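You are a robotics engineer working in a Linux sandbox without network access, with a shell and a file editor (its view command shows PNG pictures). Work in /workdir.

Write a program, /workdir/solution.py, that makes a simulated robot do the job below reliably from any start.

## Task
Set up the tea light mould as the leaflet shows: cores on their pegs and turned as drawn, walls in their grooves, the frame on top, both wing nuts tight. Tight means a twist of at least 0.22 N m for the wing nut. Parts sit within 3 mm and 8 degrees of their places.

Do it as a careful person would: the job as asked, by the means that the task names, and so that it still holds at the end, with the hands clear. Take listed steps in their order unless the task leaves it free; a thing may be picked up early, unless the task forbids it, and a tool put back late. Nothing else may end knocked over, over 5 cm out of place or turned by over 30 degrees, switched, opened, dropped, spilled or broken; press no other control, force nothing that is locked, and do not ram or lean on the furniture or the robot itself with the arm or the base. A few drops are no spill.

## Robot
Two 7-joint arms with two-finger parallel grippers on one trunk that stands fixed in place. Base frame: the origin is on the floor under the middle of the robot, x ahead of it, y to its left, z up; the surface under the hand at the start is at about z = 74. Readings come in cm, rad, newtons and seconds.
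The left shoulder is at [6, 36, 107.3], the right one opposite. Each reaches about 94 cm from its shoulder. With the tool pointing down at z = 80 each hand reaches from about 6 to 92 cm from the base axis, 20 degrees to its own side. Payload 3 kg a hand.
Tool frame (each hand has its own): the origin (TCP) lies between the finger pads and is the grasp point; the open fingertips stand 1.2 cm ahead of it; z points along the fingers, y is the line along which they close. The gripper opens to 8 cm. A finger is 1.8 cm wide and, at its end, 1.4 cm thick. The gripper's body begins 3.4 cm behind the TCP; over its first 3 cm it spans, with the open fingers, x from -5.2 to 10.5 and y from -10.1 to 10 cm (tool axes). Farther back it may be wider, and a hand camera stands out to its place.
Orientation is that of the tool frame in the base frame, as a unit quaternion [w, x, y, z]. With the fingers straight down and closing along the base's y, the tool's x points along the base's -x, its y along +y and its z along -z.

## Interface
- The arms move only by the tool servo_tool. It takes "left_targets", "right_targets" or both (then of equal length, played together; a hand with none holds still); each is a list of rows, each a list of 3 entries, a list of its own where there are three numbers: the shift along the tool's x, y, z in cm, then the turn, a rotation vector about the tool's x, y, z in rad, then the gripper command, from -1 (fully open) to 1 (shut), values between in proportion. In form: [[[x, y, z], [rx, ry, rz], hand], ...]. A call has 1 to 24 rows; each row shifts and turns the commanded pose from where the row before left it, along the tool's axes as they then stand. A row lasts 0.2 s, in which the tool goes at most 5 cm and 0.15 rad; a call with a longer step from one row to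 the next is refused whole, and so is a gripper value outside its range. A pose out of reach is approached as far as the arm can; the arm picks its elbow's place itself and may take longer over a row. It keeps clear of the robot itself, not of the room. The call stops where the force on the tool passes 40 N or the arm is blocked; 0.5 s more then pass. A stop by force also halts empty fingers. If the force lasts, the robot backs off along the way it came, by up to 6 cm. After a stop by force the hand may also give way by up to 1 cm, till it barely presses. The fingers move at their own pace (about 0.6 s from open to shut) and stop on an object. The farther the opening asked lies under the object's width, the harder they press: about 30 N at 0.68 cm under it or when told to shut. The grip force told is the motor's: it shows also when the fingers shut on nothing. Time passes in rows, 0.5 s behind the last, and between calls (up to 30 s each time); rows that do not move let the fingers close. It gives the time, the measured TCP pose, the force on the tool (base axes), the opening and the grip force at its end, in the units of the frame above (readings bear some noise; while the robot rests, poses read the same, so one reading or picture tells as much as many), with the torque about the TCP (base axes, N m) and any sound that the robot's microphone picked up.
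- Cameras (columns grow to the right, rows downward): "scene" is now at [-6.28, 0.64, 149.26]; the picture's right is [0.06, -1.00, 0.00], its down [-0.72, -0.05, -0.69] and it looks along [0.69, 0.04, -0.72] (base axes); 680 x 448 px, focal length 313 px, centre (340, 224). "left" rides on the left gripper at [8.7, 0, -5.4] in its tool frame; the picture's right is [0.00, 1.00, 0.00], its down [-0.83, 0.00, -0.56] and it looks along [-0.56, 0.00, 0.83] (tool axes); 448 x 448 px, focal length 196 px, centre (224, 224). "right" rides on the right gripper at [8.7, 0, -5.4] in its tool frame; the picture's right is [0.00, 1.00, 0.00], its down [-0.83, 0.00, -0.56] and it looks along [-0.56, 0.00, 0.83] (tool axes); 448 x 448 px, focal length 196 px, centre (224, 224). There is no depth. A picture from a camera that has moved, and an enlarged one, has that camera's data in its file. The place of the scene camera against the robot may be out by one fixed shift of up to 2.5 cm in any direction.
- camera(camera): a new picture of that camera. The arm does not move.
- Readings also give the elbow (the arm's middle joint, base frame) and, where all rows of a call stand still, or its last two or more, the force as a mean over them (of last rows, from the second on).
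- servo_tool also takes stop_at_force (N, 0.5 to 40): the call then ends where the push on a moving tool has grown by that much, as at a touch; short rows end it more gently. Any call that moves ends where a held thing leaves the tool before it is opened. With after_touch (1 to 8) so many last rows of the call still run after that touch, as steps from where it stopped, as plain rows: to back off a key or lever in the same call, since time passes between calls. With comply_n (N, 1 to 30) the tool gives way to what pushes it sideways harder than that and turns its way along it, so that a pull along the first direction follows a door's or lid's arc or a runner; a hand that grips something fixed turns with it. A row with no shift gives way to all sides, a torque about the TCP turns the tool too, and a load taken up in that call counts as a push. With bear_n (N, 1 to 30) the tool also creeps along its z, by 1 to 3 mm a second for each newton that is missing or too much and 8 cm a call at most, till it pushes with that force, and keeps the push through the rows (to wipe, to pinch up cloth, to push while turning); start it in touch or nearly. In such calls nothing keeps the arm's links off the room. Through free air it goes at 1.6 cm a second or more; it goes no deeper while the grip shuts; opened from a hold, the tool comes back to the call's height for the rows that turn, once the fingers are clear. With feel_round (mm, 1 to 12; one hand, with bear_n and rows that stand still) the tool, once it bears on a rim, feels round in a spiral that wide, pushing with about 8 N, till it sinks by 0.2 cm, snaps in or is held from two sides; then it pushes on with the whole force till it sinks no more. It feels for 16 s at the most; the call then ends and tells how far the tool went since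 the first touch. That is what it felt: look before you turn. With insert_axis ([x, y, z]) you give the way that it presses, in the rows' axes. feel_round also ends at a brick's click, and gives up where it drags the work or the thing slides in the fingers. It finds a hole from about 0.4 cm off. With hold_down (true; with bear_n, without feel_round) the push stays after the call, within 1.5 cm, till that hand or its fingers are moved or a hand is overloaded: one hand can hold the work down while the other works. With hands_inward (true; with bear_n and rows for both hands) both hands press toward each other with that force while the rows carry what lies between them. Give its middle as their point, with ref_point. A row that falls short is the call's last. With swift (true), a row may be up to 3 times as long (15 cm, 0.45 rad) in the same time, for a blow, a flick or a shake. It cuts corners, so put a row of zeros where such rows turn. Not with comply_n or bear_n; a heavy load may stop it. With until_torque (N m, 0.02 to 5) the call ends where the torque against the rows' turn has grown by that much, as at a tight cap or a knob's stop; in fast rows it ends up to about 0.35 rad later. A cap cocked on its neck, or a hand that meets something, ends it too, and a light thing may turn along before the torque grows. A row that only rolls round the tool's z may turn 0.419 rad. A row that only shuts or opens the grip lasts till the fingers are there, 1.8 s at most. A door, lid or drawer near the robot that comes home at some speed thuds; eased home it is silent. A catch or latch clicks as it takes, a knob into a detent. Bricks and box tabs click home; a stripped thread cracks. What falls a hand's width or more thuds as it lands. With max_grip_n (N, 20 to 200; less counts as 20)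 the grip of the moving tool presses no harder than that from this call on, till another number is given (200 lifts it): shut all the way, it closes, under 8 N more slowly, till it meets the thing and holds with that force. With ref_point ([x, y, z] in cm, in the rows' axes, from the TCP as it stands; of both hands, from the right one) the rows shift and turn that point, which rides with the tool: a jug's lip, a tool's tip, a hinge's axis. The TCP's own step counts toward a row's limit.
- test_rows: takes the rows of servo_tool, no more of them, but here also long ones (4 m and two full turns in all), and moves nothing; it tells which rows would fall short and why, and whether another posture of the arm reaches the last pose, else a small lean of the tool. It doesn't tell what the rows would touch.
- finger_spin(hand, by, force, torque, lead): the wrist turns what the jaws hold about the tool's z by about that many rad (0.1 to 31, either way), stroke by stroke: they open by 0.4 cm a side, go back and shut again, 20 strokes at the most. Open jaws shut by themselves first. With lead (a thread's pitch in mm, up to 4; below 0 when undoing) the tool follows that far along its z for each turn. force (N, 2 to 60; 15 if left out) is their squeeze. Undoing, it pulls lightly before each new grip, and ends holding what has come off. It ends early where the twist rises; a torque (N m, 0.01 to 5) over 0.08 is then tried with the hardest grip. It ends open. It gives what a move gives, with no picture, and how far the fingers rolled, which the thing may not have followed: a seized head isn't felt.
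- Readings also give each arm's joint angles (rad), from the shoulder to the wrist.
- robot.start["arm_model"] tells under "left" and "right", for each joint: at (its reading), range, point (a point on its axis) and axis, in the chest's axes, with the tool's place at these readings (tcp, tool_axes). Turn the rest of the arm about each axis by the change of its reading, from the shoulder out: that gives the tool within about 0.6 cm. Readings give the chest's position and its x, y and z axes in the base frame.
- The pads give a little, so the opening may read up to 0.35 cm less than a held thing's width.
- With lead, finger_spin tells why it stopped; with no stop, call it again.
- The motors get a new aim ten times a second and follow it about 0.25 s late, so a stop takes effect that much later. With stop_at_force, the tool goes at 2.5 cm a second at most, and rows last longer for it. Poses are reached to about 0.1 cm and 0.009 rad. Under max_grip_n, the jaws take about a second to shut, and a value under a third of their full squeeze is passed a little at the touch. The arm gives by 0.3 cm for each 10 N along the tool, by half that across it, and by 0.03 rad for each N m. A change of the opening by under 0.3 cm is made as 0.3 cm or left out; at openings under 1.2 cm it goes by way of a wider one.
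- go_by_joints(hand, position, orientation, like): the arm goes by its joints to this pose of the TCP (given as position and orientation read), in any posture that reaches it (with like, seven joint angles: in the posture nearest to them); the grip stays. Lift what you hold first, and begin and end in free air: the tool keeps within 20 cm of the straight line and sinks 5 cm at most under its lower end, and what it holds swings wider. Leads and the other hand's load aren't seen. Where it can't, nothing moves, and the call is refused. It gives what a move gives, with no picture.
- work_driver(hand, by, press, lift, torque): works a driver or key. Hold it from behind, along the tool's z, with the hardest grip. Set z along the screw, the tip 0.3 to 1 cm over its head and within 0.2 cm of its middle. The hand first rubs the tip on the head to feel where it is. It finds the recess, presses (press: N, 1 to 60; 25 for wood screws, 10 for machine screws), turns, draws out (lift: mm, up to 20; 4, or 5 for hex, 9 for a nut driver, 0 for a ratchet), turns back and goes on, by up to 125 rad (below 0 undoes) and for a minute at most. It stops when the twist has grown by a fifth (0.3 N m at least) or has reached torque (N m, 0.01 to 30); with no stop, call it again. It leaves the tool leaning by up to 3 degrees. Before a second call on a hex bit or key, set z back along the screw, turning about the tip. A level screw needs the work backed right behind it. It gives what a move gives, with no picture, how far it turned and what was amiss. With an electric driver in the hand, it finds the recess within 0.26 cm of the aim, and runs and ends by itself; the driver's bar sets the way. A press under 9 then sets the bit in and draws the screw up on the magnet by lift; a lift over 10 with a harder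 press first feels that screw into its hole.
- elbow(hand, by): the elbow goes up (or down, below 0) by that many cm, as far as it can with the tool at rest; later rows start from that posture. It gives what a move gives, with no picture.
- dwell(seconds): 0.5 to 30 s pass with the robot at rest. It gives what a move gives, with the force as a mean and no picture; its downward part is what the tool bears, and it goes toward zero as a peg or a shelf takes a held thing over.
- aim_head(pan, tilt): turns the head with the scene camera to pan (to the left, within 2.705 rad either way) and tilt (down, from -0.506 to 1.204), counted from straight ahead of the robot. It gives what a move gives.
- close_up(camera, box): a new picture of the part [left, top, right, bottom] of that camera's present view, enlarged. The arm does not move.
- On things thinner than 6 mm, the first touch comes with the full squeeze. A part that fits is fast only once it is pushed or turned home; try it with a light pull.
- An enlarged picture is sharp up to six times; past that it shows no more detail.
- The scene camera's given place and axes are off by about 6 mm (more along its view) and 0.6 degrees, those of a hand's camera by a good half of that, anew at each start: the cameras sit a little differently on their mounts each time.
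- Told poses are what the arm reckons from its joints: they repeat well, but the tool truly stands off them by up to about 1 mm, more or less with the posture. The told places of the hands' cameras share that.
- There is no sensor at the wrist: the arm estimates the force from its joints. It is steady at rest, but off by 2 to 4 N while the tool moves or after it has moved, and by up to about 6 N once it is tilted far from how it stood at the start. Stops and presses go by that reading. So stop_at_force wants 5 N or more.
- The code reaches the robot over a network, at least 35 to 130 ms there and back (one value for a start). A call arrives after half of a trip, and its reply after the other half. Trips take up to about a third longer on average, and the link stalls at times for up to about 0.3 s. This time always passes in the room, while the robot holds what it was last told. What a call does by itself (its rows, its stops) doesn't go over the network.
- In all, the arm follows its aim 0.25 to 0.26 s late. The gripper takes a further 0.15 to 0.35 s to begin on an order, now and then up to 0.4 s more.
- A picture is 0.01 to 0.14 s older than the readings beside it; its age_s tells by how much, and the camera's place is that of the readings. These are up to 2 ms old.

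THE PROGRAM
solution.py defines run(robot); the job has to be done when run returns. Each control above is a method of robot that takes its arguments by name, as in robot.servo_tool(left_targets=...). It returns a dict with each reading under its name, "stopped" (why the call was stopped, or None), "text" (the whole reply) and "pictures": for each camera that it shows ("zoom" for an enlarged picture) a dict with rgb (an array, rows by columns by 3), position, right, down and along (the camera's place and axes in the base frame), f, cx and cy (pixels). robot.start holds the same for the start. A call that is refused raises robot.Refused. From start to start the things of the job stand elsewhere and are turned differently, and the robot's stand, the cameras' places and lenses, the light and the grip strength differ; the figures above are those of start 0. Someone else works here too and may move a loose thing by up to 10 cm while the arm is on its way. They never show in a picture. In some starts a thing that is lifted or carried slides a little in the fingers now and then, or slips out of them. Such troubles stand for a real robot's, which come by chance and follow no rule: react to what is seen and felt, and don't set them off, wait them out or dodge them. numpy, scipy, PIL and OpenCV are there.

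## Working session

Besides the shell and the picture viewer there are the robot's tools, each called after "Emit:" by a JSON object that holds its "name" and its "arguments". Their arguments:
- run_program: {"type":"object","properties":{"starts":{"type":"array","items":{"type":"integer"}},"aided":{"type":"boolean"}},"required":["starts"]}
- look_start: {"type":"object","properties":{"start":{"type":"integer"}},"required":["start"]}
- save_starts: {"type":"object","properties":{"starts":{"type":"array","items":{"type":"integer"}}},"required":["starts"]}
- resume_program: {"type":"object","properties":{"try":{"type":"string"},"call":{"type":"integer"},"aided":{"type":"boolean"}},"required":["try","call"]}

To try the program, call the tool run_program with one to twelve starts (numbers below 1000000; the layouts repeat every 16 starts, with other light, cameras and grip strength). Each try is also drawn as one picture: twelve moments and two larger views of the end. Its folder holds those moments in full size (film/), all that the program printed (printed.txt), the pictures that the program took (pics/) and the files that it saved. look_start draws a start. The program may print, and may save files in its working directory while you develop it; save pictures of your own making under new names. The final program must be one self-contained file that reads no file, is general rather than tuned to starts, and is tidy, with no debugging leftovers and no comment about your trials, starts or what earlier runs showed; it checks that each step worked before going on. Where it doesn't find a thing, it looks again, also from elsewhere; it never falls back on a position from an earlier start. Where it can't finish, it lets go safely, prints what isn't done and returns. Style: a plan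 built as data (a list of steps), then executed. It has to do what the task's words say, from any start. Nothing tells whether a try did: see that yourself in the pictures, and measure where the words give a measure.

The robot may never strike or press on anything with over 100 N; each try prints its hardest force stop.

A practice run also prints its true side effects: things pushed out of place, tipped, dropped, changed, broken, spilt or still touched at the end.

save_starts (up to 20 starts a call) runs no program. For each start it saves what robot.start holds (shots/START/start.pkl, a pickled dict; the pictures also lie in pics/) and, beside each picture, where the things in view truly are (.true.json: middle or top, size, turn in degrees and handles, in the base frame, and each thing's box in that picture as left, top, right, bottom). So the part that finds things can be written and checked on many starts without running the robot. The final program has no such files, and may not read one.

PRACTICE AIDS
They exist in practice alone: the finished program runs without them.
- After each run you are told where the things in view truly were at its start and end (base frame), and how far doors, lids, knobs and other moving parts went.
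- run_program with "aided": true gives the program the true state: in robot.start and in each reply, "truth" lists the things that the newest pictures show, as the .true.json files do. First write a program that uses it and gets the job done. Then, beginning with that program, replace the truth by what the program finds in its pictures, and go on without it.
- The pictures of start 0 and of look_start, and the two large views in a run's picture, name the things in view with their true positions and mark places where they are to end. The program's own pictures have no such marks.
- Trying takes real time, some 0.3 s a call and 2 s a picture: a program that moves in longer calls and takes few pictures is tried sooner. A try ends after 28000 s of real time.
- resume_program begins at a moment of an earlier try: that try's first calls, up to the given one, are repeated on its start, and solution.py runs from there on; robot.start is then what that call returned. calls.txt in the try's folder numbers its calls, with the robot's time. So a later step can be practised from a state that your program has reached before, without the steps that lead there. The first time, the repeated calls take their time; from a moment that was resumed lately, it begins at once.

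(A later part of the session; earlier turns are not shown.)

View /workdir/pics/a.png

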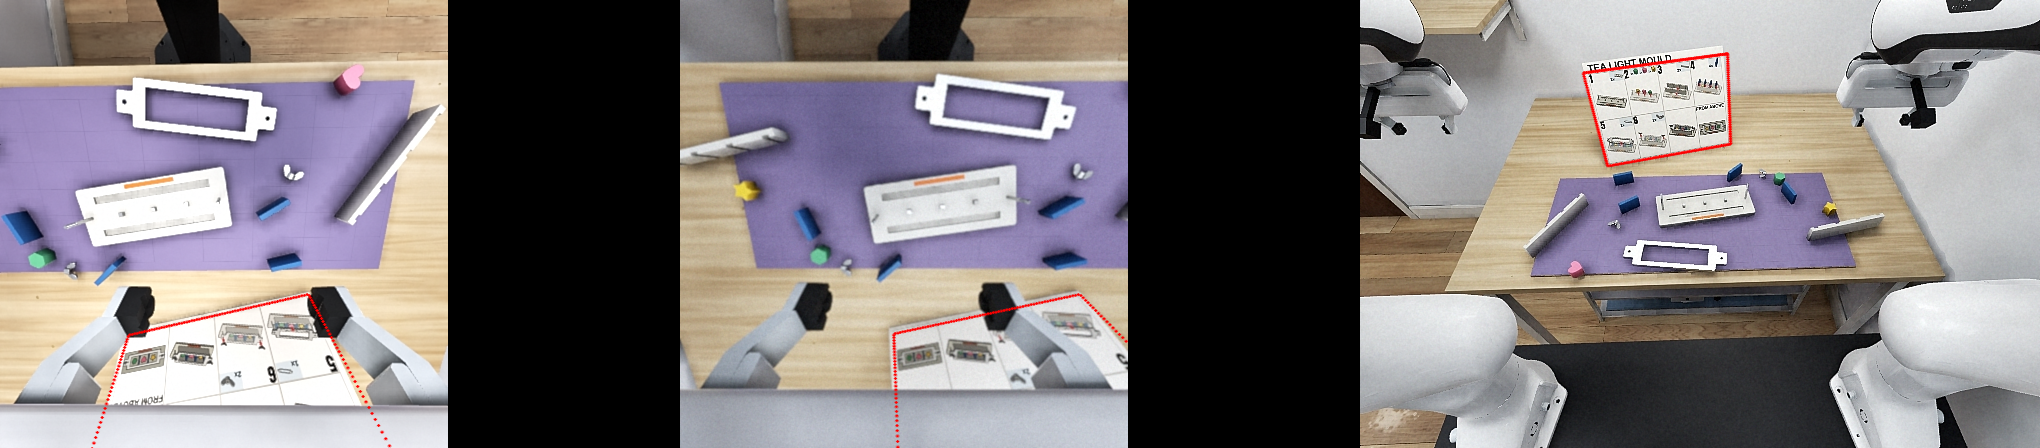

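```bash
cd /workdir && ls && cat src/a_geometry.py && cat lib0.py
```

```text
corr3.pkl
d1.py
d2.py
d3.py
d4.py
dims.py
dv.py
lib0.py
mont.py
pics
runs
shots
solution.py
src
start0
survey
tab.py
import itertools

import cv2
import numpy as np
from scipy.spatial import ConvexHull
from scipy.spatial.transform import Rotation

# ---------------------------------------------------------------- poses (cm, rad)

X, Y, Z = np.eye(3)


def unit(v):
    v = np.asarray(v, float)
    return v / np.maximum(np.linalg.norm(v, axis=-1, keepdims=True), 1e-12)


def turn(vector):
    return Rotation.from_rotvec(vector).as_matrix()


def turn_vector(R):
    return Rotation.from_matrix(R).as_rotvec()


def pose(p=(0, 0, 0), R=np.eye(3)):
    T = np.eye(4)
    T[:3, :3], T[:3, 3] = R, p
    return T


def inverse(T):
    return pose(-T[:3, :3].T @ T[:3, 3], T[:3, :3].T)


def apply(T, points):
    return np.asarray(points, float) @ T[:3, :3].T + T[:3, 3]


def shifted(T, by):
    return pose(T[:3, 3] + by, T[:3, :3])


def nudged(T, step):
    """T shifted by step[:3] and turned about its own origin by step[3:], in the outer axes."""
    return pose(T[:3, 3] + step[:3], turn(step[3:]) @ T[:3, :3])


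def difference(A, B):
    """The step that nudges B into A."""
    return np.r_[A[:3, 3] - B[:3, 3], turn_vector(A[:3, :3] @ B[:3, :3].T)]


def apart(A, B):
    """Distance and angle between two poses."""
    step = difference(A, B)
    return np.linalg.norm(step[:3]), np.linalg.norm(step[3:])


# ---------------------------------------------------------------- solids


def box(x0, x1, y0, y1, z0, z1):
    return np.array(list(itertools.product((x0, x1), (y0, y1), (z0, z1))), float)


def prism(outline, *heights):
    return np.array([(x, y, z) for x, y in outline for z in heights], float)


def circle(radius, count=16, x=0.0, y=0.0):
    a = np.arange(count) * 2 * np.pi / count
    return np.c_[x + radius * np.cos(a), y + radius * np.sin(a)]


def rounded(x0, x1, y0, y1, r):
    centres = itertools.product((x0 + r, x1 - r), (y0 + r, y1 - r))
    return np.vstack([circle(r, 12, x, y) for x, y in centres])


def mirrored(pieces, *axes):
    for axis in axes:
        pieces = pieces + [p * (1 - 2 * axis) for p in pieces]
    return pieces


def spaced(a, b, step):
    count = max(1, int(round(np.linalg.norm(b - a) / step)))
    return a + np.outer((np.arange(count) + 0.5) / count, b - a)


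class Solid:
    """A union of convex pieces, with points along the edges that a camera can see.

    marks are closed outlines drawn on a face, given as (corners, the face's normal).
    """

    def __init__(self, pieces, marks=(), bevel=0.0, step=0.25):
        hulls = [ConvexHull(piece) for piece in pieces]
        self.pieces = [h.points[h.vertices] for h in hulls]
        self.planes = [np.unique(h.equations.round(6), axis=0) for h in hulls]
        self.corners = np.vstack(self.pieces)
        self.low, self.high = self.corners.min(0), self.corners.max(0)
        self.middle = (self.low + self.high) / 2
        self.radius = np.linalg.norm(self.corners - self.middle, axis=1).max()
        rows = []
        for h in hulls:
            for i, neighbours in enumerate(h.neighbors):
                for j in neighbours[neighbours > i]:
                    n1, n2 = h.equations[i, :3], h.equations[j, :3]
                    if n1 @ n2 < 0.9999:
                        a, b = h.points[np.intersect1d(h.simplices[i], h.simplices[j])]
                        cut = bevel * (max(abs(n1[2]), abs(n2[2])) > 0.99)
                        rows += [np.r_[p, unit(b - a), n1, n2, cut] for p in spaced(a, b, step)]
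        rows = np.array(rows)
        out = np.ones(len(rows), bool)
        for n in (rows[:, 6:9], rows[:, 9:12]):
            out &= self.distance(rows[:, :3] + 0.02 * n) > 0.005
        rows = list(rows[out])
        for corners, n in marks:
            for a, b in zip(corners, np.roll(corners, 1, axis=0)):
                rows += [np.r_[p, unit(b - a), n, n, -1] for p in spaced(a, b, step)]
        rows = np.array(rows)
        self.p, self.t, self.n1, self.n2 = np.split(rows[:, :12], 4, axis=1)
        self.bevel = np.maximum(rows[:, 12], 0)
        self.sharp = (np.sum(self.n1 * self.n2, axis=1) < 0.5) | (rows[:, 12] < 0)

    def distance(self, points):
        """A lower bound of the distance from the solid, below zero inside."""
        return np.min([(points @ q[:, :3].T + q[:, 3]).max(-1) for q in self.planes], axis=0)

    def hides(self, eye, points, grow=0.0):
        """Which of the points lie behind the solid, seen from the eye."""
        hidden = np.zeros(len(points), bool)
        for q in self.planes:
            start = q[:, :3] @ eye + q[:, 3] - grow
            rate = (points - eye) @ q[:, :3].T
            cut = -start / np.where(np.abs(rate) < 1e-9, 1e-9, rate)
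            enter = np.where(rate <= -1e-9, cut, 0).max(1)
            leave = np.where(rate > -1e-9, cut, 1).min(1)
            hidden |= np.maximum(enter, 0) < np.minimum(leave, 1)
        return hidden

    def edges(self, eye):
        """Points, directions and outward normals of the edges in sight, and which are outline."""
        sight = unit(eye - self.p)
        a, b = np.sum(self.n1 * sight, axis=1), np.sum(self.n2 * sight, axis=1)
        outline = (a > 0) != (b > 0)
        keep = outline | (self.sharp & (np.minimum(a, b) > 0.1))
        keep &= np.abs(np.sum(self.t * sight, axis=1)) < 0.97
        keep[keep] = ~self.hides(eye, self.p[keep], -0.01)
        p, t, n1, n2, cut, outline = (v[keep] for v in (self.p, self.t, self.n1, self.n2, self.bevel, outline))
        m = unit(np.cross(t, sight[keep]))
        m *= np.where(np.sum(m * (n1 + n2), axis=1) < 0, -1, 1)[:, None]
        least = np.minimum(np.sum(m * n1, axis=1), np.sum(m * n2, axis=1))
        p = p - cut[:, None] * np.where(outline[:, None], m * least[:, None], (n1 + n2) / 2)
        return p, t, m, outline

import numpy as np, time, json, pickle
from scipy.spatial.transform import Rotation as Rot
from PIL import Image
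def q2R(q): return Rot.from_quat([q[1],q[2],q[3],q[0]]).as_matrix()
def Rz(a): return Rot.from_rotvec([0,0,a]).as_matrix()
DOWN=np.array([[-1.,0,0],[0,1,0],[0,0,-1]])
class Bot:
    def __init__(s,robot):
        s.r=robot; s.last=robot.start; s.grip={'left':-1,'right':-1}
    def pose(s,h): return np.array(s.last[h+'_position']),q2R(s.last[h+'_orientation'])
    def rows(s,h,p,R,step=4.5,turn=0.14):
        p0,R0=s.pose(h); rv=Rot.from_matrix(R0.T@R).as_rotvec()
        n=int(max(1,np.ceil(np.linalg.norm(p-p0)/step),np.ceil(np.linalg.norm(rv)/turn)))
        out=[]
        for i in range(n):
            Ri=R0@Rot.from_rotvec(rv*i/n).as_matrix()
            out.append([list(map(float,Ri.T@(p-p0)/n)),list(map(float,rv/n)),s.grip[h]])
        return out
    def go(s,h,p,R,**k):
        rows=s.rows(h,np.array(p,float),R,k.pop('step',4.5))
        for i in range(0,len(rows),24):
            t=time.time()
            s.last=s.r.servo_tool(**{h+'_targets':rows[i:i+24]},**k)
            if s.last['stopped']: print('stopped',s.last['stopped']); break
        return s.last
def save(name,pic):
    Image.fromarray(np.asarray(pic['rgb'])).save(name+'.png')
    json.dump({k:(np.asarray(v).tolist()) for k,v in pic.items() if k!='rgb'},open(name+'.json','w'))
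def proj(pic,P):
    d=np.asarray(P,float)-pic['position']
    z=d@pic['along']
    return np.stack([pic['cx']+pic['f']*(d@pic['right'])/z,pic['cy']+pic['f']*(d@pic['down'])/z],-1)
CAM_P=np.array([8.7,0,-5.4]); CAM_A=np.array([-0.56,0,0.83]); CAM_A/=np.linalg.norm(CAM_A)
def Ry(a): return Rot.from_rotvec([0,a,0]).as_matrix()
def look_pose(target,dist,yaw=0.,pitch=0.):
    """pitch 0: tool down. pitch=0.593: camera straight down"""
    R=Rz(yaw)@Ry(pitch)@DOWN
    return np.asarray(target,float)-R@CAM_A*dist-R@CAM_P,R
def zoom_at(robot,cam,pic,P,half):
    u,v=proj(pic,P); W=pic['rgb'].shape[1]; H=pic['rgb'].shape[0]
    u=min(max(u,half),W-half); v=min(max(v,half),H-half)
    return robot.close_up(camera=cam,box=[int(u-half),int(v-half),int(u+half),int(v+half)])
def Rx(a): return Rot.from_rotvec([a,0,0]).as_matrix()
def zbox(b,h,P,r):
    p,R=b.pose(h)
    A=R@CAM_A; rt=R[:,1]; dn=np.cross(A,rt)
    pic=dict(position=p+R@CAM_P,along=A,right=rt,down=dn,f=196.1,cx=224,cy=224)
    u,v=proj(pic,P); half=min(224,max(38,196*r/((np.array(P)-pic['position'])@A)))
    u=min(max(u,half),448-half); v=min(max(v,half),448-half)
    return b.r.close_up(camera=h,box=[int(u-half),int(v-half),int(u+half),int(v+half)])['pictures']['zoom']
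def grip(b,h,g,**k):
    b.grip[h]=g
    b.last=b.r.servo_tool(**{h+'_targets':[[[0,0,0],[0,0,0],g]]*3},**k)
    print('grip',h,b.last[h+'_finger_gap'],b.last[h+'_grasp_force'],b.last[h+'_force'],b.last['stopped'])
def gapcmd(w): return 1-w/4
```

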